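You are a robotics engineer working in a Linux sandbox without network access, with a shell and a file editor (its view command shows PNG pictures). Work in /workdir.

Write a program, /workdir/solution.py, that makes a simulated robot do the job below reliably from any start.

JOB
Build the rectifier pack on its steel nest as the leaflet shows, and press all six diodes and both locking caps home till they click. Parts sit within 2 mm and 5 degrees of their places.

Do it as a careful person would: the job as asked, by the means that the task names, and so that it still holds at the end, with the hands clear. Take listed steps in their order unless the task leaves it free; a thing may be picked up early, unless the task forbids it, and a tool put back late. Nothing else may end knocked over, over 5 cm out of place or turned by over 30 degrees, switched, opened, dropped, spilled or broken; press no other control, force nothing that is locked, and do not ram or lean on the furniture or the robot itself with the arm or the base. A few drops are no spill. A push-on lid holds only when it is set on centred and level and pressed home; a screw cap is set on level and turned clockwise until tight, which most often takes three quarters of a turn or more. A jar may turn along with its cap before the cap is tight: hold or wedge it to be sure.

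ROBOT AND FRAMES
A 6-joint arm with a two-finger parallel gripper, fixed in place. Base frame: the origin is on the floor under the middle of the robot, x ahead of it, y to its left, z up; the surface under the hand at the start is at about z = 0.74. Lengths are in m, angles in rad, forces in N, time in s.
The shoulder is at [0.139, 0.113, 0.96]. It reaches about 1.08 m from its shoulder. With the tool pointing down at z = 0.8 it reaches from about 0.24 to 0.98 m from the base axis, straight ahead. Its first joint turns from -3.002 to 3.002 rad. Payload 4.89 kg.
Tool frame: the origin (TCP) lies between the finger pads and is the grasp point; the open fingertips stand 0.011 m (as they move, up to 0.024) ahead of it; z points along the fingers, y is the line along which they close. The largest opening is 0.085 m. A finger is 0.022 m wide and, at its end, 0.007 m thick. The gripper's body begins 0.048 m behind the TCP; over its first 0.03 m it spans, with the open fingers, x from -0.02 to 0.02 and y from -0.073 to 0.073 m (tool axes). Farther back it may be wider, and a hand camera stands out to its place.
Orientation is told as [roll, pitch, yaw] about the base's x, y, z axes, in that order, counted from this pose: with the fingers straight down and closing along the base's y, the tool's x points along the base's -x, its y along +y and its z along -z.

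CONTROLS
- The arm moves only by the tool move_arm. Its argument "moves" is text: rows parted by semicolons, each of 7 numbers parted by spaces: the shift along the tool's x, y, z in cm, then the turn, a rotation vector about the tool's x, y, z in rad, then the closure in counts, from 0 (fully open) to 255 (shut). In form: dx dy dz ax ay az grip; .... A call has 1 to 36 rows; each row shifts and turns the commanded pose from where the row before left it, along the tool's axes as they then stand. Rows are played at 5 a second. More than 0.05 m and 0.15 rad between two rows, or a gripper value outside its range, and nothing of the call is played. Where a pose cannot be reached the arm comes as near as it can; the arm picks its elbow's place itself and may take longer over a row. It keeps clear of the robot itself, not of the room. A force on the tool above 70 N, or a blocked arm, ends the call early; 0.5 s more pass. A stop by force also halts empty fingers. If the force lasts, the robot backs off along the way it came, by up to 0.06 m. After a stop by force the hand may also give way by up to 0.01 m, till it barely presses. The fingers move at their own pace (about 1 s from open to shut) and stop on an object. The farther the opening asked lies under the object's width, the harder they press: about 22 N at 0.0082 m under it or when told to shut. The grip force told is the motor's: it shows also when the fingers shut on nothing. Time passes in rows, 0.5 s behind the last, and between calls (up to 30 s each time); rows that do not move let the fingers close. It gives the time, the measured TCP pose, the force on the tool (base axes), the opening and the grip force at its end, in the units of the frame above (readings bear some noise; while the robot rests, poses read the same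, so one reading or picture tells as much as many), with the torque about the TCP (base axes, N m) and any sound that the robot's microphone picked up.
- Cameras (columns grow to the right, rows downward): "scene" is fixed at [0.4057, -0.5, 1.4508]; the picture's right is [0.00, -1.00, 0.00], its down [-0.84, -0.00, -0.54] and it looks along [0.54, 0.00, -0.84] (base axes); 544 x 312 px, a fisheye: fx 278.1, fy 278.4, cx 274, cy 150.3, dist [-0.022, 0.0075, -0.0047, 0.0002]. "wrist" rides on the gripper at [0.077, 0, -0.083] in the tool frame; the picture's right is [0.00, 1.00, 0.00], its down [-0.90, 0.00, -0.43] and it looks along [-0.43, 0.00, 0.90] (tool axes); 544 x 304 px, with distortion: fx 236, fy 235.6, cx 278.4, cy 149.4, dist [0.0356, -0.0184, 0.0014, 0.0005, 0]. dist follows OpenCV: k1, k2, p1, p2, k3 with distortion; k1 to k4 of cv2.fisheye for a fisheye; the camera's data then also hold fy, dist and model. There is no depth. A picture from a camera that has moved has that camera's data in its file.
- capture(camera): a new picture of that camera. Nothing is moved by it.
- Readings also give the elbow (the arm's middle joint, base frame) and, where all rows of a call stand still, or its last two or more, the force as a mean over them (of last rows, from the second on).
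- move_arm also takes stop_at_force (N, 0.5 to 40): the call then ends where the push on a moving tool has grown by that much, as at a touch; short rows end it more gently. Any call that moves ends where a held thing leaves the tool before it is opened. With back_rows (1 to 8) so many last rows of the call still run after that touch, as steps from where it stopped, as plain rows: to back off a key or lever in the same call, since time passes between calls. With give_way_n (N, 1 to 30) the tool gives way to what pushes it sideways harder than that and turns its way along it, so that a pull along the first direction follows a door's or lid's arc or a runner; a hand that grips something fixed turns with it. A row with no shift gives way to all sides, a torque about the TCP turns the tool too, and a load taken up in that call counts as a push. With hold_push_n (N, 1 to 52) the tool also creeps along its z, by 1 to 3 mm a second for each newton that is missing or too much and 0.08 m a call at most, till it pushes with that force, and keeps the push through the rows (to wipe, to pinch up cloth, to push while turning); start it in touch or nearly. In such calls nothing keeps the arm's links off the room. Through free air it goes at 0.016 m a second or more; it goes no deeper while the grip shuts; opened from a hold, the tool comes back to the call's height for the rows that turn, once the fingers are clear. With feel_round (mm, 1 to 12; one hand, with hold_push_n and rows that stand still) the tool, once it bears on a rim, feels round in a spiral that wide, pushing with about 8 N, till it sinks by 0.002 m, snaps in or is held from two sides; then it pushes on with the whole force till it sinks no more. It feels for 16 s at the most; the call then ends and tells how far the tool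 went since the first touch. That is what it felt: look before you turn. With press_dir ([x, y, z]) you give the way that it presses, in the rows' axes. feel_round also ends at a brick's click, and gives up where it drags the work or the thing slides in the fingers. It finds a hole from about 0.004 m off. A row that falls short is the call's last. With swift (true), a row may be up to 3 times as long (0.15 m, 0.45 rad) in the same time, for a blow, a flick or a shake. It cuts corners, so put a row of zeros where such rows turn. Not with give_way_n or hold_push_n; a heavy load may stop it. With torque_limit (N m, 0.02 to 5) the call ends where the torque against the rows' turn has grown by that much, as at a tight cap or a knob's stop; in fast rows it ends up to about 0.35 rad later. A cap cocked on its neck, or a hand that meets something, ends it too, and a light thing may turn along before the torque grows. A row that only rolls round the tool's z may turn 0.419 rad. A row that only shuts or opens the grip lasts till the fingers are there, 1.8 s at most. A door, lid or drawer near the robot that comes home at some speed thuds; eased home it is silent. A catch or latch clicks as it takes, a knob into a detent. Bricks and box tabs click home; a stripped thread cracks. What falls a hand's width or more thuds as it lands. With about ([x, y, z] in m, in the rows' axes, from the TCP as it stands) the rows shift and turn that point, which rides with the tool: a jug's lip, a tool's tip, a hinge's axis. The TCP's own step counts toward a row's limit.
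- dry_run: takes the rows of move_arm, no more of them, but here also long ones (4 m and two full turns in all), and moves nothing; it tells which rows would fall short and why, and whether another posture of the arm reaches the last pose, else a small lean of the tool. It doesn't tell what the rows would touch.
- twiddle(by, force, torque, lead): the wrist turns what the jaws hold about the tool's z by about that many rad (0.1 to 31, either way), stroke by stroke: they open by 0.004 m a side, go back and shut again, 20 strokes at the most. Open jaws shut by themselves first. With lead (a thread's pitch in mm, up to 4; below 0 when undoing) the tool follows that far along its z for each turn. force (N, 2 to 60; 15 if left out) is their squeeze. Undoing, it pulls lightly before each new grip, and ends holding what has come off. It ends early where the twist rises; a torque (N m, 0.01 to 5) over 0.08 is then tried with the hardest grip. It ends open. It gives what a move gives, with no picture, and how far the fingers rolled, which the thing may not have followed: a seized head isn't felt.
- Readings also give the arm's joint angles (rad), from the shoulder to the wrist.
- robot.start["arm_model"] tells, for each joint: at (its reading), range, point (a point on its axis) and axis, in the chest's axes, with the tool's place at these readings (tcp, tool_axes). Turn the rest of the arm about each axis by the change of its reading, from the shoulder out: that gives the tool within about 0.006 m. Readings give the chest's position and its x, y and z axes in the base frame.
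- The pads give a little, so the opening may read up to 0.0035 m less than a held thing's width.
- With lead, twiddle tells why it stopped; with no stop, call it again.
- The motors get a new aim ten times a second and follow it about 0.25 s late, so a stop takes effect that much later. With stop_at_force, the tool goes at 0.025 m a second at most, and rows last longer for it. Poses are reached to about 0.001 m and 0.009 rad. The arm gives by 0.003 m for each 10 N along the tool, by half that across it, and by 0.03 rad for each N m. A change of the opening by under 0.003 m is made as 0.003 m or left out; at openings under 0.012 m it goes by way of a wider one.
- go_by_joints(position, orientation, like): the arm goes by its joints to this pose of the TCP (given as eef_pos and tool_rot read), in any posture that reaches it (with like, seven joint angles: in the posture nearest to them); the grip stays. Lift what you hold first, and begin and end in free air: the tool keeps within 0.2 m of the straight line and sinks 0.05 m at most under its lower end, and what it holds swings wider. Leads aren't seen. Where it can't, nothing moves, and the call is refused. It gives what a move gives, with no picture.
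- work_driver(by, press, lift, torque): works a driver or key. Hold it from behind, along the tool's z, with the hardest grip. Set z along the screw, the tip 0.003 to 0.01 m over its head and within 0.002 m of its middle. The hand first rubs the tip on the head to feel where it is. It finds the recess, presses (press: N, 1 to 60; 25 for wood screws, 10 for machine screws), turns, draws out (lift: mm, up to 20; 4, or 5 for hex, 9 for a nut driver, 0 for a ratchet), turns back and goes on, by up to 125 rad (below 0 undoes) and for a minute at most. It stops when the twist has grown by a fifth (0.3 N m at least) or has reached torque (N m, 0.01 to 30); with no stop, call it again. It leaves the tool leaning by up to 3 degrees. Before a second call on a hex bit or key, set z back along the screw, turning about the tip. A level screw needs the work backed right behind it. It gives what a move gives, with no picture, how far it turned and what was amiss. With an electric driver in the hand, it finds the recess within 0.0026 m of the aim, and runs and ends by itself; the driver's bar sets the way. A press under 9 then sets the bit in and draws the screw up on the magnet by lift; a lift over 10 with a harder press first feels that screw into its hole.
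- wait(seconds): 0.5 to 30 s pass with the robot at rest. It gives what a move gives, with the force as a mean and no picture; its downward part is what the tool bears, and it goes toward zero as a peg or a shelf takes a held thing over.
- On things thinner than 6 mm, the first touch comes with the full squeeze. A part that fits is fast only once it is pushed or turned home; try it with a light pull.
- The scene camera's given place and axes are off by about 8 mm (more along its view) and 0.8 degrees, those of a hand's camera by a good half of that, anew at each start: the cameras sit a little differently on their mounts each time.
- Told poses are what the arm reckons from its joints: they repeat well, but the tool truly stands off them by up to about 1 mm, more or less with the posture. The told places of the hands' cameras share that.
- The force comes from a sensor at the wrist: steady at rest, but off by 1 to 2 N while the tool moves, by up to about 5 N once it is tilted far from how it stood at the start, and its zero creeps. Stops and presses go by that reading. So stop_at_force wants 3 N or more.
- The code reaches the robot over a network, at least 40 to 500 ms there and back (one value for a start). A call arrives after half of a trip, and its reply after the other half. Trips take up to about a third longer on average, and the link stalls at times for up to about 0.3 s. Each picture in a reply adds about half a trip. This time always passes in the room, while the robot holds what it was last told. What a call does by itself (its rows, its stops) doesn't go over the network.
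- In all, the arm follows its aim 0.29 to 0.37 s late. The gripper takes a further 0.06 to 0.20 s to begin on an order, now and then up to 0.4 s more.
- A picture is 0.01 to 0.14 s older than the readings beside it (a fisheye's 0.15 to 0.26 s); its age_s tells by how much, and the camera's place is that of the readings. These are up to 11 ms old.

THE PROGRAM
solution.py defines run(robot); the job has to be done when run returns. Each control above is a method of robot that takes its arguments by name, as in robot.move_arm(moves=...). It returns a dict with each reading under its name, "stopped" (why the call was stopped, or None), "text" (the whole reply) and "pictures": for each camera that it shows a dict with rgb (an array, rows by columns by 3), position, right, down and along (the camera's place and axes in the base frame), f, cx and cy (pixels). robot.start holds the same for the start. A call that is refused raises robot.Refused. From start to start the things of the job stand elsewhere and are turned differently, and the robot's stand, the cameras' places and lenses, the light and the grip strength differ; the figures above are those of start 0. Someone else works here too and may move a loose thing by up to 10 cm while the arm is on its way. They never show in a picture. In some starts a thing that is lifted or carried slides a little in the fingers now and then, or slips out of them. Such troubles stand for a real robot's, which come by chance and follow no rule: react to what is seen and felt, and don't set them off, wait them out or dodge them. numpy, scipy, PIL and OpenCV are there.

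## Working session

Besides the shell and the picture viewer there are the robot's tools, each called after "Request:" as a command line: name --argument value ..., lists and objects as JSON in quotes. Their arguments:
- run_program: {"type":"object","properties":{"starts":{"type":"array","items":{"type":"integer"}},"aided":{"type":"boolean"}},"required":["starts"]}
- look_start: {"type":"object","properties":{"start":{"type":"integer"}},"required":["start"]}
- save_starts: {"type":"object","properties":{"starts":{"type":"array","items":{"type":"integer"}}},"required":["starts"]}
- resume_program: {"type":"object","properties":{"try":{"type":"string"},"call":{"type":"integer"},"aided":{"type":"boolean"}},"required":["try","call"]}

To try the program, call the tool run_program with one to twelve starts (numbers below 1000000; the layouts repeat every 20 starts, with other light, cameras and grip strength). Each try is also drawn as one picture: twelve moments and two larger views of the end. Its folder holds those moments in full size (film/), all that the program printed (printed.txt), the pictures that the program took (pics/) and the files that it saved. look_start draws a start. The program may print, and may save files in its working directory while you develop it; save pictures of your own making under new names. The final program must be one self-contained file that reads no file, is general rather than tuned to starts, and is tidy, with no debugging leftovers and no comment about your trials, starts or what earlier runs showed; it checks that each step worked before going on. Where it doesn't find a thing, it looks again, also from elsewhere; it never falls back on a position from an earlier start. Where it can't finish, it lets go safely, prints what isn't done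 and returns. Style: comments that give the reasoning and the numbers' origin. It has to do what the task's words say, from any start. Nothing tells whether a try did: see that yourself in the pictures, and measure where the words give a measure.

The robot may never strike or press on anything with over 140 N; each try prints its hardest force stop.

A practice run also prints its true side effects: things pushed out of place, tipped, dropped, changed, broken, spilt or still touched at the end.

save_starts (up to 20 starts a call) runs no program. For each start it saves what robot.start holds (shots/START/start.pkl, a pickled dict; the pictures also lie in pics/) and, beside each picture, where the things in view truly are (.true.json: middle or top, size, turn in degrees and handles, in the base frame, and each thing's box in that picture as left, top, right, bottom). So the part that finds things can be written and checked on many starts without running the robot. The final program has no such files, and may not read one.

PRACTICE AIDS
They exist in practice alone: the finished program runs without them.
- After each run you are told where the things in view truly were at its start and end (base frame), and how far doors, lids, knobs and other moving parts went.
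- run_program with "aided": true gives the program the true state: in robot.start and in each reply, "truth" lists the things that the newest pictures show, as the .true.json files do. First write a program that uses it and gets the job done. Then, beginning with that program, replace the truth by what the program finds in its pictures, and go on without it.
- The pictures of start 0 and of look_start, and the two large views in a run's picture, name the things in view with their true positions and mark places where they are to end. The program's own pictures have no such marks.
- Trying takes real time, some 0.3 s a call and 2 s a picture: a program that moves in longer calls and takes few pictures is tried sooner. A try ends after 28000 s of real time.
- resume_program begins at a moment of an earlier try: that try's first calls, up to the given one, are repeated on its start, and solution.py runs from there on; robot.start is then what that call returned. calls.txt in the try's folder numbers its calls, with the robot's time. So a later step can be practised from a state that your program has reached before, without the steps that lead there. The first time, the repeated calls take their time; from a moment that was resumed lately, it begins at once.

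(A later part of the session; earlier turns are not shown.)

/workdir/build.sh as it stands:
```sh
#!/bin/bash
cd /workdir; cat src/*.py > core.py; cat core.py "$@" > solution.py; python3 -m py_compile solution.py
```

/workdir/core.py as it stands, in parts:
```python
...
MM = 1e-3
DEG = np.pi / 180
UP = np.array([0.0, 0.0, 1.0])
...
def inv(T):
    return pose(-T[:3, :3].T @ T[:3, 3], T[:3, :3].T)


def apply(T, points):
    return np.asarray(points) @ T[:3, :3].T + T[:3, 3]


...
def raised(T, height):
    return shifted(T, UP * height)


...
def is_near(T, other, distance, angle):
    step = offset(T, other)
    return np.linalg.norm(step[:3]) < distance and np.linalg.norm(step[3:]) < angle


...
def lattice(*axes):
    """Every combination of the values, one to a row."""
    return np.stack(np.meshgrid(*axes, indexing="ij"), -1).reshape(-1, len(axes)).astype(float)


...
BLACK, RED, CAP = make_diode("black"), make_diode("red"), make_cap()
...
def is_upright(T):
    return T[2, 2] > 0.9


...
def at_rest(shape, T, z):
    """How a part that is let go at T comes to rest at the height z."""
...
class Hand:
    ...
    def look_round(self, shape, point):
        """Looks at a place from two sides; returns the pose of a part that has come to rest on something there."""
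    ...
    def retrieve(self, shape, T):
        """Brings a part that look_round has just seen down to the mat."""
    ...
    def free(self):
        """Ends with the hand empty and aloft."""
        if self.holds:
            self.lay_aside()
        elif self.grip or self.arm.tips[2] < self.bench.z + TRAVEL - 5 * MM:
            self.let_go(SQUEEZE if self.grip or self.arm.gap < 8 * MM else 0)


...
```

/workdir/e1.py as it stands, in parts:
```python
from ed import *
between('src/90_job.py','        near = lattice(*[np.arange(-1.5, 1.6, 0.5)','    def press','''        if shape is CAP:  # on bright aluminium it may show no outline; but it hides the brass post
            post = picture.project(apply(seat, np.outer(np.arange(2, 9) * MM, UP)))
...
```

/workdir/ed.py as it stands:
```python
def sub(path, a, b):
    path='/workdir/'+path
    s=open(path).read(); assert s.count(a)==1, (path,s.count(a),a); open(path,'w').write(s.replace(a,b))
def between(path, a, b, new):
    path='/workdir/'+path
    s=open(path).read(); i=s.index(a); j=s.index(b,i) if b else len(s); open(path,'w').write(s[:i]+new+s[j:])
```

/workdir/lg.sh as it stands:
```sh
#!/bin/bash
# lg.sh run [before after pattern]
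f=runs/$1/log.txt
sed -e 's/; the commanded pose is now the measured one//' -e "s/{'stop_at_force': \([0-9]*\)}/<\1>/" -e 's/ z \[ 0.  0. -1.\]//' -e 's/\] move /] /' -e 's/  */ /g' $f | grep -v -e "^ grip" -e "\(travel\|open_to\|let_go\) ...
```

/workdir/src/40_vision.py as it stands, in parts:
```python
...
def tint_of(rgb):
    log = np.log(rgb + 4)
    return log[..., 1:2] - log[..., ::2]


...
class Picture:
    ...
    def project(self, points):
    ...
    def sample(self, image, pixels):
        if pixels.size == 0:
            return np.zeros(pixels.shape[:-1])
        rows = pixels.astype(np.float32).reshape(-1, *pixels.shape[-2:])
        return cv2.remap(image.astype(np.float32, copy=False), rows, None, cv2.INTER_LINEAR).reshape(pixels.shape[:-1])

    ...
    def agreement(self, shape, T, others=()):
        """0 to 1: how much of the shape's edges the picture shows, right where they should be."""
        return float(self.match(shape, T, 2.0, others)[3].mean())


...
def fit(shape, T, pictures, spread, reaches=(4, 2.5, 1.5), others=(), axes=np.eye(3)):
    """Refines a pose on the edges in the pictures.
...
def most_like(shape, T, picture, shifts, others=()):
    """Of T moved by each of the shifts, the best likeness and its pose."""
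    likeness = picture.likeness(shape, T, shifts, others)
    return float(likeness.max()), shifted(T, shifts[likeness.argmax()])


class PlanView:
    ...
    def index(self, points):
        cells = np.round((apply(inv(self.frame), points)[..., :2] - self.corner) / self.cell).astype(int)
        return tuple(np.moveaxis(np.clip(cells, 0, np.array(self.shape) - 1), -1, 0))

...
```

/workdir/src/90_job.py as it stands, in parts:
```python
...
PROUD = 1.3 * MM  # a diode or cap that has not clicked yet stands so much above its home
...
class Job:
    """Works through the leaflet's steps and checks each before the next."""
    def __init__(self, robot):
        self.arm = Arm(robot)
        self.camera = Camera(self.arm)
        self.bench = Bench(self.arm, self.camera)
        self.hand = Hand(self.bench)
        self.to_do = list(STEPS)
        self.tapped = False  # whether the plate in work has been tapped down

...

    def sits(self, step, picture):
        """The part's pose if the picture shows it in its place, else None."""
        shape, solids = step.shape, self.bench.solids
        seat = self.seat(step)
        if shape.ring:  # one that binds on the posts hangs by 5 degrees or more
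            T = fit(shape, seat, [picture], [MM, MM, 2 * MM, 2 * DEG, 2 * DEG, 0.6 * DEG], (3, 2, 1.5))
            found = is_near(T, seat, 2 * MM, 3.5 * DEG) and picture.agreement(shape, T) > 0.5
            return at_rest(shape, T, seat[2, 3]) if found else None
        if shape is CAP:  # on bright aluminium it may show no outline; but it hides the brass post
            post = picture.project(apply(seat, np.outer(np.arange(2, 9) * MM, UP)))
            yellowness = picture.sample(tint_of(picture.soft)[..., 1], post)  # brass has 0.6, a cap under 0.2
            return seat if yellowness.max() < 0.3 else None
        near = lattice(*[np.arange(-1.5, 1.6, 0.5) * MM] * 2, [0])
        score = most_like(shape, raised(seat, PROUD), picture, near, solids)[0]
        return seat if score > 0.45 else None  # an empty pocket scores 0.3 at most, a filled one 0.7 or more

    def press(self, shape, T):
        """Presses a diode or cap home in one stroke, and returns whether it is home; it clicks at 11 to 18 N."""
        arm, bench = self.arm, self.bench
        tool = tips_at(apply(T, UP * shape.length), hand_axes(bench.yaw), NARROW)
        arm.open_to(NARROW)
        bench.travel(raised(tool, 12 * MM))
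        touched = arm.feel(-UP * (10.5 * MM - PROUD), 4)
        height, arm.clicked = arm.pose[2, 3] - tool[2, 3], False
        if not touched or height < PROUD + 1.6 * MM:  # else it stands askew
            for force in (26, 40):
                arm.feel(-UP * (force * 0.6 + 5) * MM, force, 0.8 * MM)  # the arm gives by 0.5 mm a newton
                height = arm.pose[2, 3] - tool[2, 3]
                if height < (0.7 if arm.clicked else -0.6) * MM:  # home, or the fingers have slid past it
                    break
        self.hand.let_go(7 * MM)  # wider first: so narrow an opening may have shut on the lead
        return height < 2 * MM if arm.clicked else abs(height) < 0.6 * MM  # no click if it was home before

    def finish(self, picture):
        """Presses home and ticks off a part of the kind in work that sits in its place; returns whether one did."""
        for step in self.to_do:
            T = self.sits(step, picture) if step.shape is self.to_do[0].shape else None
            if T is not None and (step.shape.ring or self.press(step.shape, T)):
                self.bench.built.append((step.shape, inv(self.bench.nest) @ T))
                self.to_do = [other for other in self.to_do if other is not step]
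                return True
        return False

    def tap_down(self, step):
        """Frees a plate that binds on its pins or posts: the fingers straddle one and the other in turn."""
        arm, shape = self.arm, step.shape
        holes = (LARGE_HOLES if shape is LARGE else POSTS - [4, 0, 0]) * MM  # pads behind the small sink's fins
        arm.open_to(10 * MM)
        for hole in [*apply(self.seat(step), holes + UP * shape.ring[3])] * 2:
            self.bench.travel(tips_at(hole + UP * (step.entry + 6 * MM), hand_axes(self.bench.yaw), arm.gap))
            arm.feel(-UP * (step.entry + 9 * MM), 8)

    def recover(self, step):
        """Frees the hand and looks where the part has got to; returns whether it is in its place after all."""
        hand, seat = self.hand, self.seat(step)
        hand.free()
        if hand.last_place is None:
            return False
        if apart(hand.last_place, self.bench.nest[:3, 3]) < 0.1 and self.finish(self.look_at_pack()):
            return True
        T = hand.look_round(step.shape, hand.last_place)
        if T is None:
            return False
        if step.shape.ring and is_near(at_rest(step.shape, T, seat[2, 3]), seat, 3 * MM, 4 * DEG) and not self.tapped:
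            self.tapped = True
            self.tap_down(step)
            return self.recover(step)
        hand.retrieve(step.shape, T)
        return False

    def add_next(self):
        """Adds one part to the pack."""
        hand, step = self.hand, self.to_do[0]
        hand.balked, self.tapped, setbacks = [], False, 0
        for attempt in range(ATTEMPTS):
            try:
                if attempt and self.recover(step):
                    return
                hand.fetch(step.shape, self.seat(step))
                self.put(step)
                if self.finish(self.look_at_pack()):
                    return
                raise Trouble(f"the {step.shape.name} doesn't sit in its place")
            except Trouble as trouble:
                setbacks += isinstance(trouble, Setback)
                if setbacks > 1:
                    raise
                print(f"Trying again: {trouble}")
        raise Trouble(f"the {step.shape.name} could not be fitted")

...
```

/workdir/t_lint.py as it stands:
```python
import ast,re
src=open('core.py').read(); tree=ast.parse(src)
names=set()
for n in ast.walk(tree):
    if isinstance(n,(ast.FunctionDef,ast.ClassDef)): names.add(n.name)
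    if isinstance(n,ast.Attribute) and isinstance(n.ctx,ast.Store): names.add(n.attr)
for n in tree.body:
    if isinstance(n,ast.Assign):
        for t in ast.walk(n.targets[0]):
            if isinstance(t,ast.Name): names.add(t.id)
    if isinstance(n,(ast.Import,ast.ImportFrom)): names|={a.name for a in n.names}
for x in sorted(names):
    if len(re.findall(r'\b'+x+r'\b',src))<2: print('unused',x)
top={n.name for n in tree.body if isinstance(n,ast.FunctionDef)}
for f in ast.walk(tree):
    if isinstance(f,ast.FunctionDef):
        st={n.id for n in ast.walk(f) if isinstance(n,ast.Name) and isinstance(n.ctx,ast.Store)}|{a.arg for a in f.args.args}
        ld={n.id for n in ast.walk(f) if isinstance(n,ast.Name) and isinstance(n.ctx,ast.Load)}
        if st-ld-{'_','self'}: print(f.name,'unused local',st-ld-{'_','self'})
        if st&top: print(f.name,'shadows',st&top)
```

```bash
cd /workdir && cat > e2.py <<'E'
from ed import *
J='src/90_job.py'
s=open(J).read()
a=s.index('    def sits(self'); b=s.index('    def press(self')
s=s[:a]+'''    def sits(self, step, picture):
        """The part's pose if the picture shows it at its place, else None."""
        shape, seat = step.shape, self.seat(step)
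        if shape.ring:
            T = fit(shape, seat, [picture], [MM, MM, 2 * MM, 2 * DEG, 2 * DEG, 0.6 * DEG], (3, 2, 1.5))
            return T if picture.agreement(shape, T) > 0.5 else None
        T = raised(seat, PROUD)
        if shape is CAP:  # on bright aluminium it may show no outline; but it hides the brass post
            post = picture.project(apply(seat, np.outer(np.arange(2, 9) * MM, UP)))
            yellowness = picture.sample(tint_of(picture.soft)[..., 1], post)  # brass has 0.6, a cap under 0.2
            return T if yellowness.max() < 0.3 else None
        near = lattice(*[np.arange(-1.5, 1.6, 0.5) * MM] * 2, [0])
        score = most_like(shape, T, picture, near, self.bench.solids)[0]
        return T if score > 0.45 else None  # an empty pocket scores about 0.3, a filled one 0.8

'''+s[b:]
a=s.index('    def finish(self'); b=s.index('    def tap_down(self')
s=s[:a]+'''    def tick_off(self, step, T):
        """Ends a step whose part was seen at T, if that is its place and it needs no pressing or goes home."""
        shape, seat = step.shape, self.seat(step)
        if shape.ring:  # one that binds on the posts hangs by 5 degrees or more
            done, home = is_near(T, seat, 2 * MM, 3.5 * DEG), at_rest(shape, T, seat[2, 3])
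        else:
            ready = is_upright(T) and is_near(T, raised(seat, PROUD), 2 * MM, np.inf)
            done, home = ready and self.press(shape, seat), seat
        if done:
            self.bench.built.append((shape, inv(self.bench.nest) @ home))
            self.to_do = [other for other in self.to_do if other is not step]
        return done

    def finish(self, picture):
        """Ticks off a part of the kind in work, in whichever of their places one sits; returns whether it did."""
        steps = [step for step in self.to_do if step.shape is self.to_do[0].shape]
        return any((T := self.sits(step, picture)) is not None and self.tick_off(step, T) for step in steps)

'''+s[b:]
open(J,'w').write(s)
sub(J,'''        if step.shape.ring and is_near(at_rest(step.shape, T, seat[2, 3]), seat, 3 * MM, 4 * DEG) and not self.tapped:
            self.tapped = True
            self.tap_down(step)
            return self.recover(step)
        hand.retrieve(step.shape, T)
''','''        over_seat = is_near(at_rest(shape, T, seat[2, 3]), seat, 3 * MM, 4 * DEG if shape.ring else np.inf)
        if over_seat and not self.coaxed:
            self.coaxed = True
            if self.tick_off(step, T):  # glare may have hidden it from the first look
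                return True
            if shape.ring:
                self.tap_down(step)
            return self.recover(step)
        hand.retrieve(shape, T)
''')
sub(J,'''        hand, seat = self.hand, self.seat(step)
        hand.free()''','''        hand, shape, seat = self.hand, step.shape, self.seat(step)
        hand.free()''')
sub(J,'T = hand.look_round(step.shape, hand.last_place)','T = hand.look_round(shape, hand.last_place)')
sub(J,'self.tapped = False  # whether the plate in work has been tapped down','self.coaxed = False  # whether the part in work has had its one push toward its seat')
sub(J,'hand.balked, self.tapped, setbacks','hand.balked, self.coaxed, setbacks')
E
python3 e2.py && ./build.sh && python3 t_lint.py; awk 'length>120{print FILENAME":"FNR": "$0}' src/*.py; grep -n tapped src/*; cat > dev/blind.py <<'E'


# ---- development: the first look never sees the part in its place
_sits0 = Job.sits
Job.sits = lambda self, step, picture: None if BLIND(step) else _sits0(self, step, picture)
BLIND = lambda step: True
E
./build.sh dev/log.py dev/blind.py
```

```text
unused numpy
unused run
```

Request:
run_program --starts '[41,28,19,35]'

```text
start 41: the program ran to its end; ended at 801 s after 403 calls; force stops 0; side effects: none; picture: runs/023_start41/film.png
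truly, at the start (base frame, m): large heat sink middle [0.661, 0.18, 0.754], turned -105.0 degrees; lead frame middle [0.694, 0.328, 0.744], turned -164.0 degrees; small heat sink middle [0.82, 0.299, 0.747], turned -132.0 degrees; black diode middle [0.743, 0.228, 0.746], turned -84.0 degrees; black diode middle [0.637, -0.026, 0.746], turned -55.0 degrees; black diode middle [0.765, -0.031, 0.746], turned -136.0 degrees; red diode middle [0.856, -0.09, 0.746], turned -59.0 degrees; red diode middle [0.787, -0.132, 0.746], turned -13.0 degrees; red diode middle [0.718, -0.077, 0.746], turned -85.0 degrees; locking cap middle [0.633, -0.071, 0.746], turned -94.0 degrees; locking cap middle [0.713, -0.13, 0.746], turned 79.0 degrees
truly, at the end (base frame, m): large heat sink middle [0.779, 0.121, 0.777], turned -85.0 degrees; lead frame middle [0.694, 0.328, 0.744], turned -164.0 degrees; small heat sink middle [0.82, 0.299, 0.747], turned -132.0 degrees; black diode middle [0.81, 0.123, 0.773], turned 114.0 degrees; black diode middle [0.784, 0.163, 0.769], turned 65.0 degrees; black diode middle [0.792, 0.079, 0.779], turned 109.0 degrees; red diode middle [0.856, -0.09, 0.746], turned -59.0 degrees; red diode middle [0.787, -0.132, 0.746], turned -13.0 degrees; red diode middle [0.718, -0.077, 0.746], turned -85.0 degrees; locking cap middle [0.633, -0.071, 0.746], turned -94.0 degrees; locking cap middle [0.713, -0.13, 0.746], turned 79.0 degrees; bearing carton middle [0.802, 0.455, 0.748], turned -85.0 degrees; rectifier leaflet middle [1.096, 0.028, 0.873], turned -104.0 degrees; regulator carton middle [0.687, 0.455, 0.75], turned -4.0 degrees; brush carton middle [0.897, 0.54, 0.748], turned -98.0 degrees
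truly, parts that move: brown mailer right inner wall turns from 90 (shut) to 0 (open) degrees: 0 at the start, 0 to 0 on the way, 0 at the end; brown mailer right wall top turns from 90 (shut) to 0 (open) degrees: 0 at the start, 0 to 0 on the way, 0 at the end; brown mailer right outer wall turns from 90 (shut) to 0 (open) degrees: -0 at the start, -0 to -0 on the way, -0 at the end; brown mailer right back ear turns from 90 (shut) to 0 (open) degrees: 0 at the start, 0 to 0 on the way, 0 at the end; brown mailer right lid wing turns from 90 (shut) to 0 (open) degrees: 0 at the start, 0 to 0 on the way, 0 at the end; brown mailer right front ear turns from 90 (shut) to 0 (open) degrees: -0 at the start, -0 to -0 on the way, -0 at the end
real s 669 cpu 129 pics 95 left 8 ["the large heat sink doesn't sit in its place", "the black diode doesn't sit in its place", "the black diode doesn't sit in its place", "the black diode doesn't sit in its place", 'the fingers missed the black diode', "the black diode doesn't sit in its place", 'the fingers missed the black diode', 'the fingers missed the black diode', "the black diode doesn't sit in its place", 'the fingers missed the black diode', 'row 4: the held thing left the tool', 'a finger came down on something beside the black diode', 'a finger came down on something beside the black diode', 'the fingers missed the black diode', 'a finger came down on something beside the black diode', 'a finger came down on something beside the black diode', 'a finger came down on something beside the black diode', 'a finger came down on something beside the black diode', 'a finger came down on something beside the black diode'] ['Stopping: the black diode could not be fitted. Not fitted: black diode, lead frame, small heat sink, red diode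, red diode, red diode, locking cap, locking cap.']

start 28: the program ran to its end; ended at 1772 s after 820 calls; force stops 0; side effects: none; picture: runs/023_start28/film.png
truly, at the start (base frame, m): large heat sink middle [0.655, 0.171, 0.754], turned -98.0 degrees; lead frame middle [0.826, 0.204, 0.744], turned -71.0 degrees; small heat sink middle [0.667, 0.005, 0.747], turned -5.0 degrees; black diode middle [0.887, -0.118, 0.746], turned -139.0 degrees; black diode middle [0.864, -0.282, 0.746], turned 142.0 degrees; black diode middle [0.641, 0.066, 0.746], turned 90.0 degrees; red diode middle [0.777, -0.225, 0.746], turned 173.0 degrees; red diode middle [0.91, -0.017, 0.746], turned -29.0 degrees; red diode middle [0.849, -0.08, 0.746], turned -148.0 degrees; locking cap middle [0.669, -0.091, 0.746], turned -162.0 degrees; locking cap middle [0.612, -0.252, 0.746], turned -87.0 degrees
truly, at the end (base frame, m): large heat sink middle [0.797, 0.03, 0.77], turned -90.0 degrees; lead frame middle [0.794, 0.031, 0.766], turned -90.0 degrees; small heat sink middle [0.791, 0.03, 0.777], turned -89.0 degrees; black diode middle [0.829, 0.03, 0.768], turned -1.0 degrees; black diode middle [0.807, -0.013, 0.768], turned 113.0 degrees; black diode middle [0.807, 0.072, 0.768], turned 70.0 degrees; red diode middle [0.806, 0.03, 0.782], turned 16.0 degrees; red diode middle [0.794, 0.006, 0.782], turned 58.0 degrees; red diode middle [0.793, 0.054, 0.782], turned -100.0 degrees; locking cap middle [0.772, -0.006, 0.782], turned -170.0 degrees; locking cap middle [0.658, 0.024, 0.746], turned -57.0 degrees; rectifier leaflet middle [1.04, -0.008, 0.873], turned -91.0 degrees; regulator carton middle [0.687, 0.355, 0.75], turned -4.0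 degrees; bearing carton middle [0.802, 0.355, 0.748], turned -85.0 degrees
truly, parts that move: brown mailer right inner wall turns from 90 (shut) to 0 (open) degrees: 0 at the start, 0 to 0 on the way, 0 at the end; brown mailer right wall top turns from 90 (shut) to 0 (open) degrees: 0 at the start, 0 to 0 on the way, 0 at the end
real s 1696 cpu 286 pics 196 left 2 ["the large heat sink doesn't sit in its place", "the black diode doesn't sit in its place", "the black diode doesn't sit in its place", "the black diode doesn't sit in its place", "the lead frame doesn't sit in its place", "the small heat sink doesn't sit in its place", "the red diode doesn't sit in its place", 'row 13: the held thing left the tool', "the red diode doesn't sit in its place", "the red diode doesn't sit in its place", "the locking cap doesn't sit in its place", "the locking cap won't go into its place", "the locking cap won't go into its place", "the locking cap won't go into its place", "the locking cap won't go into its place", "the locking cap won't go into its place", "the locking cap won't go into its place", "the locking cap won't go into its place", "the locking cap won't go into its place", "the locking cap won't go into its place", "the locking cap won't go into its place", "the locking cap won't go into its place", "the locking cap won't go into its place", "the locking cap won't go into its place", "the locking cap won't go into its place", 'row 4: the held thing left the tool'] ['Stopping: the locking cap could not be fitted. Not fitted: locking cap, locking cap.']

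start 19: the program ran to its end; ended at 991 s after 447 calls; force stops 0; side effects: none; picture: runs/023_start19/film.png
truly, at the start (base frame, m): large heat sink middle [0.624, 0.195, 0.754], turned 77.0 degrees; lead frame middle [0.783, 0.268, 0.744], turned 170.0 degrees; small heat sink middle [0.816, 0.369, 0.747], turned -8.0 degrees; black diode middle [0.851, 0.161, 0.746], turned 4.0 degrees; black diode middle [0.61, -0.182, 0.746], turned 108.0 degrees; black diode middle [0.749, -0.042, 0.746], turned -130.0 degrees; red diode middle [0.817, 0.158, 0.746], turned -105.0 degrees; red diode middle [0.771, 0.024, 0.746], turned 10.0 degrees; red diode middle [0.702, -0.089, 0.746], turned 164.0 degrees; locking cap middle [0.712, -0.04, 0.746], turned -90.0 degrees; locking cap middle [0.588, -0.046, 0.746], turned -174.0 degrees
truly, at the end (base frame, m): large heat sink middle [0.747, 0.13, 0.77], turned -90.0 degrees; lead frame middle [0.744, 0.131, 0.766], turned -90.0 degrees; small heat sink middle [0.741, 0.13, 0.777], turned -90.0 degrees; black diode middle [0.757, 0.087, 0.768], turned 111.0 degrees; black diode middle [0.779, 0.13, 0.768], turned 105.0 degrees; black diode middle [0.757, 0.173, 0.768], turned 71.0 degrees; red diode middle [0.744, 0.153, 0.782], turned 99.0 degrees; red diode middle [0.757, 0.13, 0.782], turned 107.0 degrees; red diode middle [0.744, 0.106, 0.782], turned 116.0 degrees; locking cap middle [0.722, 0.094, 0.782], turned -83.0 degrees; locking cap middle [0.722, 0.166, 0.782], turned -166.0 degrees; rectifier leaflet middle [0.993, 0.012, 0.873], turned -87.0 degrees; bearing carton middle [0.752, 0.455, 0.748], turned -85.0 degrees; regulator carton middle [0.637, 0.455, 0.75], turned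 -4.0 degrees; brush carton middle [0.847, 0.54, 0.748], turned -98.0 degrees; brown mailer right inner wall middle [0.683, 0.562, 0.741], turned to 0.0 degrees (shut 90.0, open 0.0)
truly, parts that move: brown mailer right inner wall turns from 90 (shut) to 0 (open) degrees: 0 at the start, 0 to 0 on the way, 0 at the end; brown mailer right wall top turns from 90 (shut) to 0 (open) degrees: 0 at the start, 0 to 0 on the way, 0 at the end; brown mailer right back ear turns from 90 (shut) to 0 (open) degrees: 0 at the start, 0 to 0 on the way, 0 at the end; brown mailer right outer wall turns from 90 (shut) to 0 (open) degrees: -0 at the start, -0 to -0 on the way, -0 at the end; brown mailer right lid wing turns from 90 (shut) to 0 (open) degrees: 0 at the start, 0 to 0 on the way, 0 at the end; brown mailer right front ear turns from 90 (shut) to 0 (open) degrees: -0 at the start, -0 to -0 on the way, -0 at the end; brown mailer back wall turns from 90 (shut) to 0 (open) degrees: -0 at the start, -0 to -0 on the way, -0 at the end; brown mailer lid turns from 90 (shut) to 0 (open) degrees: -0 at the start, -0 to -0 on the way, -0 at the end
real s 864 cpu 147 pics 98 left 0 ["the large heat sink doesn't sit in its place", "the black diode doesn't sit in its place", "the black diode doesn't sit in its place", "the black diode doesn't sit in its place", "the lead frame doesn't sit in its place", "the small heat sink doesn't sit in its place", "the red diode doesn't sit in its place", "the red diode doesn't sit in its place", "the red diode doesn't sit in its place", "the locking cap doesn't sit in its place", "the locking cap doesn't sit in its place"] []

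start 35: the program ran to its end; ended at 868 s after 406 calls; force stops 0; side effects: none; picture: runs/023_start35/film.png
truly, at the start (base frame, m): large heat sink middle [0.386, -0.623, 0.754], turned 5.0 degrees; lead frame middle [0.365, -0.745, 0.744], turned 150.0 degrees; small heat sink middle [0.338, -0.862, 0.747], turned -9.0 degrees; black diode middle [0.269, -0.648, 0.746], turned 33.0 degrees; black diode middle [0.217, -0.593, 0.746], turned 42.0 degrees; locking cap middle [0.218, -0.638, 0.746], turned 78.0 degrees; regulator carton middle [0.505, -0.637, 0.75], turned -94.0 degrees
truly, at the end (base frame, m): large heat sink middle [0.18, -0.747, 0.77], turned -180.0 degrees; lead frame middle [0.182, -0.744, 0.766], turned -180.0 degrees; small heat sink middle [0.18, -0.741, 0.777], turned -180.0 degrees; black diode middle [0.223, -0.757, 0.768], turned -14.0 degrees; black diode middle [0.138, -0.757, 0.768], turned 30.0 degrees; black diode middle [0.18, -0.779, 0.768], turned -110.0 degrees; red diode middle [0.156, -0.744, 0.782], turned 24.0 degrees; red diode middle [0.18, -0.757, 0.782], turned -74.0 degrees; red diode middle [0.204, -0.744, 0.782], turned -20.0 degrees; locking cap middle [0.216, -0.722, 0.782], turned 86.0 degrees; locking cap middle [0.145, -0.722, 0.782], turned -120.0 degrees; bearing carton middle [0.505, -0.752, 0.748], turned -175.0 degrees; regulator carton middle [0.505, -0.637, 0.75], turned -94.0 degrees; rectifier leaflet middle [0.251, -1.068, 0.873], turned 171.0 degrees; brush carton middle [0.59, -0.847, 0.748], turned 172.0 degrees; brown mailer right inner wall middle [0.612, -0.683, 0.741], turned to 0.0 degrees (shut 90.0, open 0.0)
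truly, parts that move: brown mailer right inner wall turns from 90 (shut) to 0 (open) degrees: 0 at the start, 0 to 0 on the way, 0 at the end; brown mailer right wall top turns from 90 (shut) to 0 (open) degrees: 0 at the start, 0 to 0 on the way, 0 at the end; brown mailer right outer wall turns from 90 (shut) to 0 (open) degrees: -0 at the start, -0 to -0 on the way, -0 at the end; brown mailer right front ear turns from 90 (shut) to 0 (open) degrees: -0 at the start, -0 to -0 on the way, -0 at the end; brown mailer right back ear turns from 90 (shut) to 0 (open) degrees: 0 at the start, 0 to 0 on the way, 0 at the end; brown mailer right lid wing turns from 90 (shut) to 0 (open) degrees: 0 at the start, 0 to 0 on the way, 0 at the end; brown mailer front wall turns from 90 (shut) to 0 (open) degrees: 0 at the start, 0 to 0 on the way, 0 at the end
real s 788 cpu 136 pics 94 left 0 ["the large heat sink doesn't sit in its place", "the black diode doesn't sit in its place", "the black diode doesn't sit in its place", "the black diode doesn't sit in its place", "the lead frame doesn't sit in its place", "the small heat sink doesn't sit in its place", "the red diode doesn't sit in its place", "the red diode doesn't sit in its place", "the red diode doesn't sit in its place", "the locking cap doesn't sit in its place", "the locking cap doesn't sit in its place"] []
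```

```bash
cd /workdir && ./lg.sh 023_start41 0 400 "take black diode put" | grep -v "sits 0\|found black" | sed -n '58,125p'
```

```text
 take black diode put [-110.7 53.5 32.6] yaw -180.0 open 22.1 cost 0.00
[157] take/feel <5> tips [-110.7 53.4 8.3] gap 22.1 0N F [0.4 0. 0.1] 
[159] pic 36 take
 held black diode moved [ 0.17 -0.06 0. ] [-0. 0. 0.] agree 0.51 like 0.66
[160] take tips [-110.6 53.4 62.3] gap 11.6 38N F [ 0.4 -0.1 -1. ] 
[162] pic 37 put/sight
 held black diode moved [0.05 0.07 0. ] [-0. 0. 0.] agree 0.48 like 0.68
 sight [29.8 42.4 18.5] yaw -35.0 z [-0. -0. 1.]
[163] put tips [29.8 42.3 46.3] gap 11.6 38N F [ 0.3 -0.2 -0.2] 
[164] put/feel <8> tips [29.8 42.2 29. ] gap 11.6 38N F [ 0.5 -0.3 0.4] 
[169] pic 38 look_at_pack
Trying again: the black diode doesn't sit in its place
[171] pic 39 recover/look_at_pack
[173] pic 40 recover/look_round
[175] pic 41 recover/look_round
 free black diode 0.78 [30.7 42.5 21.1] yaw 0.0 z [-0.09 -0. 1. ]
[177] pic 42 recover/recover/look_at_pack
[179] pic 43 recover/recover/look_round
[181] pic 44 recover/recover/look_round
 free black diode 0.80 [30.5 42.9 20.6] yaw -0.2 z [-0.09 -0.09 0.99]
 take black diode shift [30.1 42.5 54.1] yaw -180.0 z [-0.17 -0. -0.98] open 24.0 cost 4.61
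[184] recover/recover/retrieve/take/feel <5> tips [26.3 42. 30.5] gap 24.1 0N F [ 0.5 -0.7 0. ] 
Trying again: the fingers missed the black diode
[190] pic 45 recover/look_at_pack
[192] pic 46 recover/look_round
[194] pic 47 recover/look_round
 free black diode 0.78 [30.2 42.2 21.6] yaw 0.0 z [-0.09 -0. 1. ]
 take black diode shift [27.5 42.9 49. ] yaw 165.0 z [ 0.33 -0.09 -0.94] open 20.7 cost 3.48
[197] recover/retrieve/take/feel <5> tips [35.5 39.9 26.6] gap 20.7 0N F [-0.9 0.5 0. ] 
[199] recover/retrieve/take tips [35.4 40.4 62.4] gap 11.6 32N F [-0.5 0.4 -0.8] 
[201] ver/retrieve/lay_aside/set_down/feel <8> tips [-93.9 -1.5 20.2] gap 11.6 32N F [-0.8 -0.1 -0.1] 
[202] ver/retrieve/lay_aside/set_down/feel <3> tips [-94.8 -1.8 7.9] gap 11.6 32N F [-0.8 0.5 0.1] stopped in row 18: TOUCH 
[207] pic 48 approach
 take black diode put [-100. -0.8 32.6] yaw 165.0 open 22.1 cost 0.00
[209] take/feel <5> tips [-100.2 -0.6 8.4] gap 22.4 0N F [ 0.3 -1.1 0. ] 
[211] pic 49 take
 held black diode moved [0.03 0.11 0. ] [-0. 0. -0.] agree 0.50 like 0.63
[212] take tips [-100.3 -0.6 62.1] gap 11.6 38N F [ 0.2 -0.2 -1. ] 
[214] pic 50 put/sight
 held black diode moved [0.03 0.07 0. ] [-0. 0. 0.] agree 0.52 like 0.67
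 sight [29.5 42.4 18.5] yaw -35.1 z [-0. -0. 1.]
[215] put tips [29.3 42.3 47.3] gap 11.2 38N F [ 0.5 -0.2 -0.2] 
[216] put/feel <8> tips [29.7 42.1 29.9] gap 11.2 38N F [ 0.3 -0.4 -0.3] 
[221] pic 51 look_at_pack
Trying again: the black diode doesn't sit in its place
[223] pic 52 recover/look_at_pack
[225] pic 53 recover/look_round
[227] pic 54 recover/look_round
 free black diode 0.81 [30.7 42.7 20.6] yaw -0.6 z [-0.09 -0.09 0.99]
 take black diode shift [30.4 42.4 54.1] yaw -180.0 z [-0.17 -0. -0.98] open 24.0 cost 4.61
[230] recover/retrieve/take/feel <5> tips [26.1 42.2 30.9] gap 24.1 0N F [ 1.2 -0.3 -0.2] 
Trying again: the fingers missed the black diode
[236] pic 55 recover/look_at_pack
[238] pic 56 recover/look_round
[240] pic 57 recover/look_round
 free black diode 0.80 [30.5 42.4 20.6] yaw 0.0 z [-0.09 -0. 1. ]
 take black diode shift [30.2 42.4 54.3] yaw -180.0 z [-0.17 -0. -0.98] open 23.5 cost 4.43
[243] recover/retrieve/take/feel <5> tips [26. 43.2 31.3] gap 24.1 0N F [ 1.3 -0.5 0.2] 
Trying again: the fingers missed the black diode
[249] pic 58 recover/look_at_pack
[251] pic 59 recover/look_round
[253] pic 60 recover/look_round
 free black diode 0.79 [29.4 43.8 22.1] yaw 0.2 z [-0.09 -0.09 0.99]
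 take black diode shift [29.2 43.3 50.8] yaw 135.0 z [-0.12 0.12 -0.98] open 24.2 cost 3.08
[256] recover/retrieve/take/feel <5> tips [26.5 46.8 27.2] gap 24.1 0N F [ 0.9 -0.4 -0.3] 
[258] recover/retrieve/take tips [26.4 46.4 62.3] gap 11.6 31N F [ 0.6 -0.6 -1. ] 
[260] ver/retrieve/lay_aside/set_down/feel <8> tips [-102.7 4.1 21.4] gap 11.6 31N F [ 1.2 -0.1 -0.5] 
[261] ver/retrieve/lay_aside/set_down/feel <3> tips [-102.8 3.8 9.5] gap 11.6 31N F [ 0.9 -0.6 0.1] stopped in row 18: TOUCH 
```

```bash
cd /workdir && sed -n '/^\[184\]/,/^\[188\]/p' runs/023_start41/log.txt | cut -c1-200;  ./lg.sh 023_start41 0 400 "^.261" | grep -v "sits 0\|found black" | sed -n '10,40p'; grep -h "free black diode 0.[5-9]\|free red diode 0.[5-9]" runs/023*/log.txt | cut -c8-90 | head -24
```

```text
[184] move recover/recover/retrieve/take/feel {'stop_at_force': 5} tips [26.3 42.  30.5] gap 24.1 0N F [ 0.5 -0.7  0. ]  
[185] move ecover/recover/retrieve/take/open_to  tips [27.  42.2 33.2] gap 1.7 30N F [ 1.6 -0.8  4.7]  
[186] move recover/retrieve/take/let_go/open_to  tips [27.1 42.2 33.6] gap 24.1 0N F [ 0.5 -0.7 -0.3]  
[187] move recover/recover/retrieve/take/let_go  tips [25.9 42.6 62.1] gap 24.1 0N F [ 0.1 -0.1 -0.7]  
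Trying again: the fingers missed the black diode
[188] move recover/look_at_pack/open_to  tips [25.9 42.6 61.9] gap 6.1 0N F [ 0.4 -0.4 -0.5]  
 sight [28.7 43.1 18.5] yaw -34.7 z [0. 0. 1.]
[274] put tips [28.8 43.2 47.9] gap 11.6 38N F [ 0.6 -0.1 0. ] 
[275] put/feel <8> tips [28.9 42.9 29.6] gap 11.6 38N F [ 1.1 -0.7 0. ] 
[280] pic 64 look_at_pack
Trying again: the black diode doesn't sit in its place
[282] pic 65 recover/look_at_pack
[284] pic 66 recover/look_round
[286] pic 67 recover/look_round
 free black diode 0.81 [29.5 43. 21.1] yaw 0.0 z [0. 0. 1.]
 take black diode shift [26.7 45.8 53.7] yaw 135.0 open 23.5 cost 3.43
[289] recover/retrieve/take/feel <5> tips [26.8 46.2 29.6] gap 24.1 0N F [ 0.8 -0.5 -0.3] 
[290] recover/retrieve/take/open_to tips [26.7 46.2 31.4] gap 1.7 30N F [-0.4 -0.1 3.8] ['heard: snap']
Trying again: the fingers missed the black diode
[295] pic 68 recover/look_at_pack
[297] pic 69 recover/look_round
[299] pic 70 recover/look_round
 free black diode 0.78 [30.7 43. 20.1] yaw 0.0 z [-0.09 -0. 1. ]
 take black diode shift [30.4 43. 53.8] yaw 165.0 z [-0.17 0.04 -0.98] open 23.7 cost 4.48
[302] recover/retrieve/take/feel <5> tips [26.2 43.5 30. ] gap 24.1 0N F [ 1. -0.6 -0.1] 
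[304] recover/retrieve/take tips [26.1 43.5 61.6] gap 9.9 26N F [ 0.8 -1. -1.8] 
[305] r/retrieve/lay_aside/set_down/travel tips [-54.8 16.6 62.3] gap 2.0 0N F [ 1.3 -0.4 -0.4] stopped in row 4: the held thing left the tool 
Trying again: stopped in row 4: the held thing left the tool
[310] pic 71 recover/look_at_pack
[312] pic 72 recover/look_round
[314] pic 73 recover/look_round
 free black diode 0.63 [ 8.9 34.4 20.2] yaw 150.2 z [-0.19 0.01 0.98]
 free black diode 0.54 [31.5 -9.1 23.4] yaw 1.8 z [-0.26 0.17 0.95]
 take black diode shift [13.6 29. 46.9] yaw 135.0 open 21.3 cost 2.76
[317] recover/retrieve/take/feel <5> tips [14.2 29.5 30.4] gap 21.1 0N F [ 0.7 -0.3 0.9] stopped in row 13: TOUCH 
Trying again: a finger came down on something beside the black diode
[322] pic 74 recover/look_at_pack
 black diode 0.74 [51.9 -0.7 21.1] yaw -0.1 z [0. 0. 1.]
 black diode 0.58 [  24.6 -164.4   11.6] yaw 88.5 z [-0.17 -0.75 -0.63]
 black diode 0.78 [ 30.5 -42.5  20.6] yaw -0.1 z [-0.   -0.09  1.  ]
 black diode 0.79 [29.9 42.2 20.6] yaw -0.1 z [0. 0. 1.]
 red diode 0.83 [29.7  0.  35.1] yaw -0.1 z [-0.09  0.    1.  ]
 red diode 0.84 [ 18.2 -23.9  34.6] yaw -0.1 z [-0.09  0.    1.  ]
 red diode 0.86 [17.9 23.9 35.1] yaw -0.1 z [-0.09  0.    1.  ]
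 black diode 0.79 [52.1  0.1 21.6] yaw -0.2 z [0. 0. 1.]
 black diode 0.57 [123.6 -45.5  13. ] yaw 161.8 z [ 0.67 -0.22 -0.71]
 black diode 0.87 [ 30.2 -42.7  21.6] yaw -0.2 z [-0.09  0.    1.  ]
 black diode 0.87 [30.3 41.8 21.6] yaw -0.2 z [-0.09  0.    1.  ]
 red diode 0.88 [29.6  0.2 35.1] yaw -0.2 z [-0.09  0.    1.  ]
 red diode 0.88 [ 17.1 -24.2  35.1] yaw -0.2 z [-0.09  0.    1.  ]
 red diode 0.89 [17.1 23.9 34.7] yaw -0.2 z [-0.17  0.    0.98]
 black diode 0.77 [51.   0.1 21.1] yaw 90.0 z [0. 0. 1.]
 black diode 0.83 [ 29.8 -42.5  20.6] yaw 90.0 z [0. 0. 1.]
 black diode 0.84 [29.8 43.6 21.1] yaw 90.0 z [ 0.   -0.09  1.  ]
 red diode 0.89 [29.5 -0.  34.6] yaw 90.0 z [-0.09 -0.    1.  ]
 red diode 0.87 [ 17.3 -23.9  34.6] yaw 90.0 z [-0.09 -0.    1.  ]
 red diode 0.89 [17.5 23.8 34.6] yaw 90.0 z [-0.09 -0.    1.  ]
 black diode 0.74 [51.   0.3 21.6] yaw 0.0 z [0.09 0.   1.  ]
 black diode 0.81 [ 29.9 -42.5  20.6] yaw 0.0 z [ 0.   -0.09  1.  ]
 black diode 0.78 [30.7 42.5 21.1] yaw 0.0 z [-0.09 -0.    1.  ]
 black diode 0.80 [30.5 42.9 20.6] yaw -0.2 z [-0.09 -0.09  0.99]
```

```bash
cd /workdir; ls; wc -l src/*.py; cat build.sh; cat src/90_job.py
```

```text
__pycache__
ba.py
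ba8.pkl
build.sh
cands.pkl
cappx.pkl
cc.npy
core.py
core_old.py
dev
e1.py
e2.py
ed.py
edges.py
geo.py
lg.sh
lib0.py
mont.py
old
pad.pkl
pics
recm.py
runs
sheet.py
shots
show.py
solution.py
src
start0
survey.pkl
t1.py
t10.py
t11.py
t2.py
t3.py
t4.py
t5.py
t6.py
t7.py
t8.py
t9.py
t_ba.py
t_cal.py
t_cal2.py
t_cc.py
t_cf.py
t_cs.py
t_fing.py
t_lint.py
t_m.py
t_pad.py
t_pad2.py
t_st.py
t_v.py
t_x.py
tl.py
v
   124 src/10_base.py
   250 src/20_shapes.py
   182 src/30_arm.py
   328 src/40_vision.py
   288 src/50_bench.py
   267 src/60_find.py
    90 src/70_grips.py
   296 src/80_hand.py
   225 src/90_job.py
  2050 total
#!/bin/bash
cd /workdir; cat src/*.py > core.py; cat core.py "$@" > solution.py; python3 -m py_compile solution.py


# ---------------------------------------------------------------- building

POCKET_DEPTH = 3.5 * MM  # down to a diode's home
PROUD = 1.3 * MM  # a diode or cap that has not clicked yet stands so much above its home
ATTEMPTS = 16  # for each part

# A part, the plate it goes on, its pose there, and how far above that pose it first meets pin, post or pocket.
Step = collections.namedtuple("Step", "shape base place entry")


def round_place(point):
    """The pose of a diode or cap, turned so that the fingers close along the radius, where the fins leave room."""
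    angle = heading(point)
    return flat(point, angle - np.copysign(np.pi / 2, angle))


def diode_steps(shape, sink, radius):
    return [Step(shape, sink, round_place(polar(radius, angle, sink.ring[3] - POCKET_DEPTH)), POCKET_DEPTH)
            for angle in POCKET_ANGLES]


# Heights: the sinks are 6 mm thick and the frame 8 mm; the nest's pins are 12 mm long and the posts 22 mm.
STEPS = [Step(LARGE, NEST, pose(UP * NEST_TOP), 12 * MM),
         *diode_steps(BLACK, LARGE, 52 * MM),
         Step(FRAME, LARGE, pose(UP * 6 * MM), 22 * MM),
         Step(SMALL, LARGE, pose(UP * 14 * MM), 14 * MM),
         *diode_steps(RED, SMALL, 29 * MM),
         *[Step(CAP, LARGE, round_place(post * MM + UP * 20 * MM), 8 * MM) for post in POSTS]]


class Job:
    """Works through the leaflet's steps and checks each before the next."""

    def __init__(self, robot):
        self.arm = Arm(robot)
        self.camera = Camera(self.arm)
        self.bench = Bench(self.arm, self.camera)
        self.hand = Hand(self.bench)
        self.to_do = list(STEPS)
        self.coaxed = False  # whether the part in work has had its one push toward its seat

    def seat(self, step, nest=None):
        """The pose in which a step's part is home."""
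        base = next(T for shape, T in self.bench.built if shape is step.base)
        return (self.bench.nest if nest is None else nest) @ base @ step.place

    def sight(self, step):
        """Measures held part and pack in one picture, so that the errors of arm and camera cancel.

        Returns the tool's pose that has the part in its place.
        """
        bench, grip, picture = self.bench, self.hand.grip, self.camera.take()
        self.hand.inspect(picture)
        pack, held = Stack(bench.built), [(grip.shape, picture.tool @ grip.held)]
        nest = fit(pack, bench.nest, [picture], [0.5 * MM, 0.5 * MM, 0, 0, 0, 0.3 * DEG], (3, 2, 1.5), held)
        return grip.tool_for(self.seat(step, nest))

    def put(self, step):
        """Lowers the held part onto its place and lets go; where it meets a pin's or post's tip, it feels round."""
        arm, hand, (shape, _, _, entry) = self.arm, self.hand, step
        # A plate goes all the way. A diode or cap is let go short of its catch, with its foot in the
        # pocket or over the post, and drops the rest; the fingers may meet the fins even earlier.
        short, allowed = (-0.5 * MM, 1.5 * MM) if shape.ring else (2.3 * MM, 4.6 * MM)
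        for turn in (0, 60):
            self.bench.travel(raised(hand.grip.tool_for(self.seat(step)), entry + 20 * MM))
            goal, height = self.sight(step), entry + 17 * MM  # clear of anything that may already be there
            for aside in (np.zeros(3), *polar(1.3 * MM, (turn + np.arange(0, 360, 120)) * DEG)):
                arm.move(raised(arm.aim, goal[2, 3] + height - arm.aim[2, 3]), shifted(goal, aside + UP * height))
                arm.feel(-UP * (height - short), 8, brisk=height - entry - 3 * MM)
                left, height = arm.pose[2, 3] - goal[2, 3], entry + 3 * MM
                if allowed <= left < entry - 6 * MM:  # it binds: lifting it would take the plate below along
                    arm.feel(-UP * (left + 4 * MM), 18)
                if left < max(allowed, entry - 6 * MM):
                    return hand.let_go(6 * MM)
                if left > entry + 1.5 * MM:  # something else is in the way
                    break
        raise Trouble(f"the {shape.name} won't go into its place")

    def look_at_pack(self):
        """From just behind the pack, so that all pockets and both posts show beyond the fingertips."""
        bench = self.bench
        self.arm.open_to(NARROW)
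        return bench.look(bench.view(apply(bench.nest, [0.045, 0, 0.025]), 0.17, bench.yaw, 5 * DEG))

    def sits(self, step, picture):
        """The part's pose if the picture shows it at its place, else None."""
        shape, seat = step.shape, self.seat(step)
        if shape.ring:
            T = fit(shape, seat, [picture], [MM, MM, 2 * MM, 2 * DEG, 2 * DEG, 0.6 * DEG], (3, 2, 1.5))
            return T if picture.agreement(shape, T) > 0.5 else None
        T = raised(seat, PROUD)
        if shape is CAP:  # on bright aluminium it may show no outline; but it hides the brass post
            post = picture.project(apply(seat, np.outer(np.arange(2, 9) * MM, UP)))
            yellowness = picture.sample(tint_of(picture.soft)[..., 1], post)  # brass has 0.6, a cap under 0.2
            return T if yellowness.max() < 0.3 else None
        near = lattice(*[np.arange(-1.5, 1.6, 0.5) * MM] * 2, [0])
        score = most_like(shape, T, picture, near, self.bench.solids)[0]
        return T if score > 0.45 else None  # an empty pocket scores about 0.3, a filled one 0.8

    def press(self, shape, T):
        """Presses a diode or cap home in one stroke, and returns whether it is home; it clicks at 11 to 18 N."""
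        arm, bench = self.arm, self.bench
        tool = tips_at(apply(T, UP * shape.length), hand_axes(bench.yaw), NARROW)
        arm.open_to(NARROW)
        bench.travel(raised(tool, 12 * MM))
        touched = arm.feel(-UP * (10.5 * MM - PROUD), 4)
        height, arm.clicked = arm.pose[2, 3] - tool[2, 3], False
        if not touched or height < PROUD + 1.6 * MM:  # else it stands askew
            for force in (26, 40):
                arm.feel(-UP * (force * 0.6 + 5) * MM, force, 0.8 * MM)  # the arm gives by 0.5 mm a newton
                height = arm.pose[2, 3] - tool[2, 3]
                if height < (0.7 if arm.clicked else -0.6) * MM:  # home, or the fingers have slid past it
                    break
        self.hand.let_go(7 * MM)  # wider first: so narrow an opening may have shut on the lead
        return height < 2 * MM if arm.clicked else abs(height) < 0.6 * MM  # no click if it was home before

    def tick_off(self, step, T):
        """Ends a step whose part was seen at T, if that is its place and it needs no pressing or goes home."""
        shape, seat = step.shape, self.seat(step)
        if shape.ring:  # one that binds on the posts hangs by 5 degrees or more
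            done, home = is_near(T, seat, 2 * MM, 3.5 * DEG), at_rest(shape, T, seat[2, 3])
        else:
            ready = is_upright(T) and is_near(T, raised(seat, PROUD), 2 * MM, np.inf)
            done, home = ready and self.press(shape, seat), seat
        if done:
            self.bench.built.append((shape, inv(self.bench.nest) @ home))
            self.to_do = [other for other in self.to_do if other is not step]
        return done

    def finish(self, picture):
        """Ticks off a part of the kind in work, in whichever of their places one sits; returns whether it did."""
        steps = [step for step in self.to_do if step.shape is self.to_do[0].shape]
        return any((T := self.sits(step, picture)) is not None and self.tick_off(step, T) for step in steps)

    def tap_down(self, step):
        """Frees a plate that binds on its pins or posts: the fingers straddle one and the other in turn."""
        arm, shape = self.arm, step.shape
        holes = (LARGE_HOLES if shape is LARGE else POSTS - [4, 0, 0]) * MM  # pads behind the small sink's fins
        arm.open_to(10 * MM)
        for hole in [*apply(self.seat(step), holes + UP * shape.ring[3])] * 2:
            self.bench.travel(tips_at(hole + UP * (step.entry + 6 * MM), hand_axes(self.bench.yaw), arm.gap))
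            arm.feel(-UP * (step.entry + 9 * MM), 8)

    def recover(self, step):
        """Frees the hand and looks where the part has got to; returns whether it is in its place after all."""
        hand, shape, seat = self.hand, step.shape, self.seat(step)
        hand.free()
        if hand.last_place is None:
            return False
        if apart(hand.last_place, self.bench.nest[:3, 3]) < 0.1 and self.finish(self.look_at_pack()):
            return True
        T = hand.look_round(shape, hand.last_place)
        if T is None:
            return False
        over_seat = is_near(at_rest(shape, T, seat[2, 3]), seat, 3 * MM, 4 * DEG if shape.ring else np.inf)
        if over_seat and not self.coaxed:
            self.coaxed = True
            if self.tick_off(step, T):  # glare may have hidden it from the first look
                return True
            if shape.ring:
                self.tap_down(step)
            return self.recover(step)
        hand.retrieve(shape, T)
        return False

    def add_next(self):
        """Adds one part to the pack."""
        hand, step = self.hand, self.to_do[0]
        hand.balked, self.coaxed, setbacks = [], False, 0
        for attempt in range(ATTEMPTS):
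            try:
                if attempt and self.recover(step):
                    return
                hand.fetch(step.shape, self.seat(step))
                self.put(step)
                if self.finish(self.look_at_pack()):
                    return
                raise Trouble(f"the {step.shape.name} doesn't sit in its place")
            except Trouble as trouble:
                setbacks += isinstance(trouble, Setback)
                if setbacks > 1:
                    raise
                print(f"Trying again: {trouble}")
        raise Trouble(f"the {step.shape.name} could not be fitted")

    def survey(self):
        for _ in range(3):
            try:
                return self.bench.survey()
            except Trouble as trouble:
                print(f"Trying again: {trouble}")
        raise Trouble("the nest could not be measured")

    def build(self):
        """Notes every part that the first look round shows, then fits them in the leaflet's order."""
        for picture in self.survey():
            for shape in (LARGE, FRAME, SMALL, BLACK, RED, CAP):
                self.hand.remember(picture, shape)
        while self.to_do:
            self.add_next()

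    def leave(self):
        """Sets down whatever is still held, if need be right below, and takes the hand well clear."""
        arm, hand = self.arm, self.hand
        with contextlib.suppress(Trouble):
            hand.free()
        with contextlib.suppress(Trouble):
            if hand.holds:
                arm.feel(UP * (self.bench.z - arm.tips[2]), 3, 2 * MM)
                hand.let_go(8 * MM)
        with contextlib.suppress(Trouble):
            arm.move(raised(arm.aim, max(0.0, self.bench.z + 0.16 - arm.tips[2])))


def run(robot):
    job = Job(robot)
    try:
        job.build()
        print("The pack is built; all six diodes and both caps are home.")
    except Trouble as trouble:
        print(f"Stopping: {trouble}. Not fitted: {', '.join(step.shape.name for step in job.to_do)}.")
    finally:
        job.leave()
```

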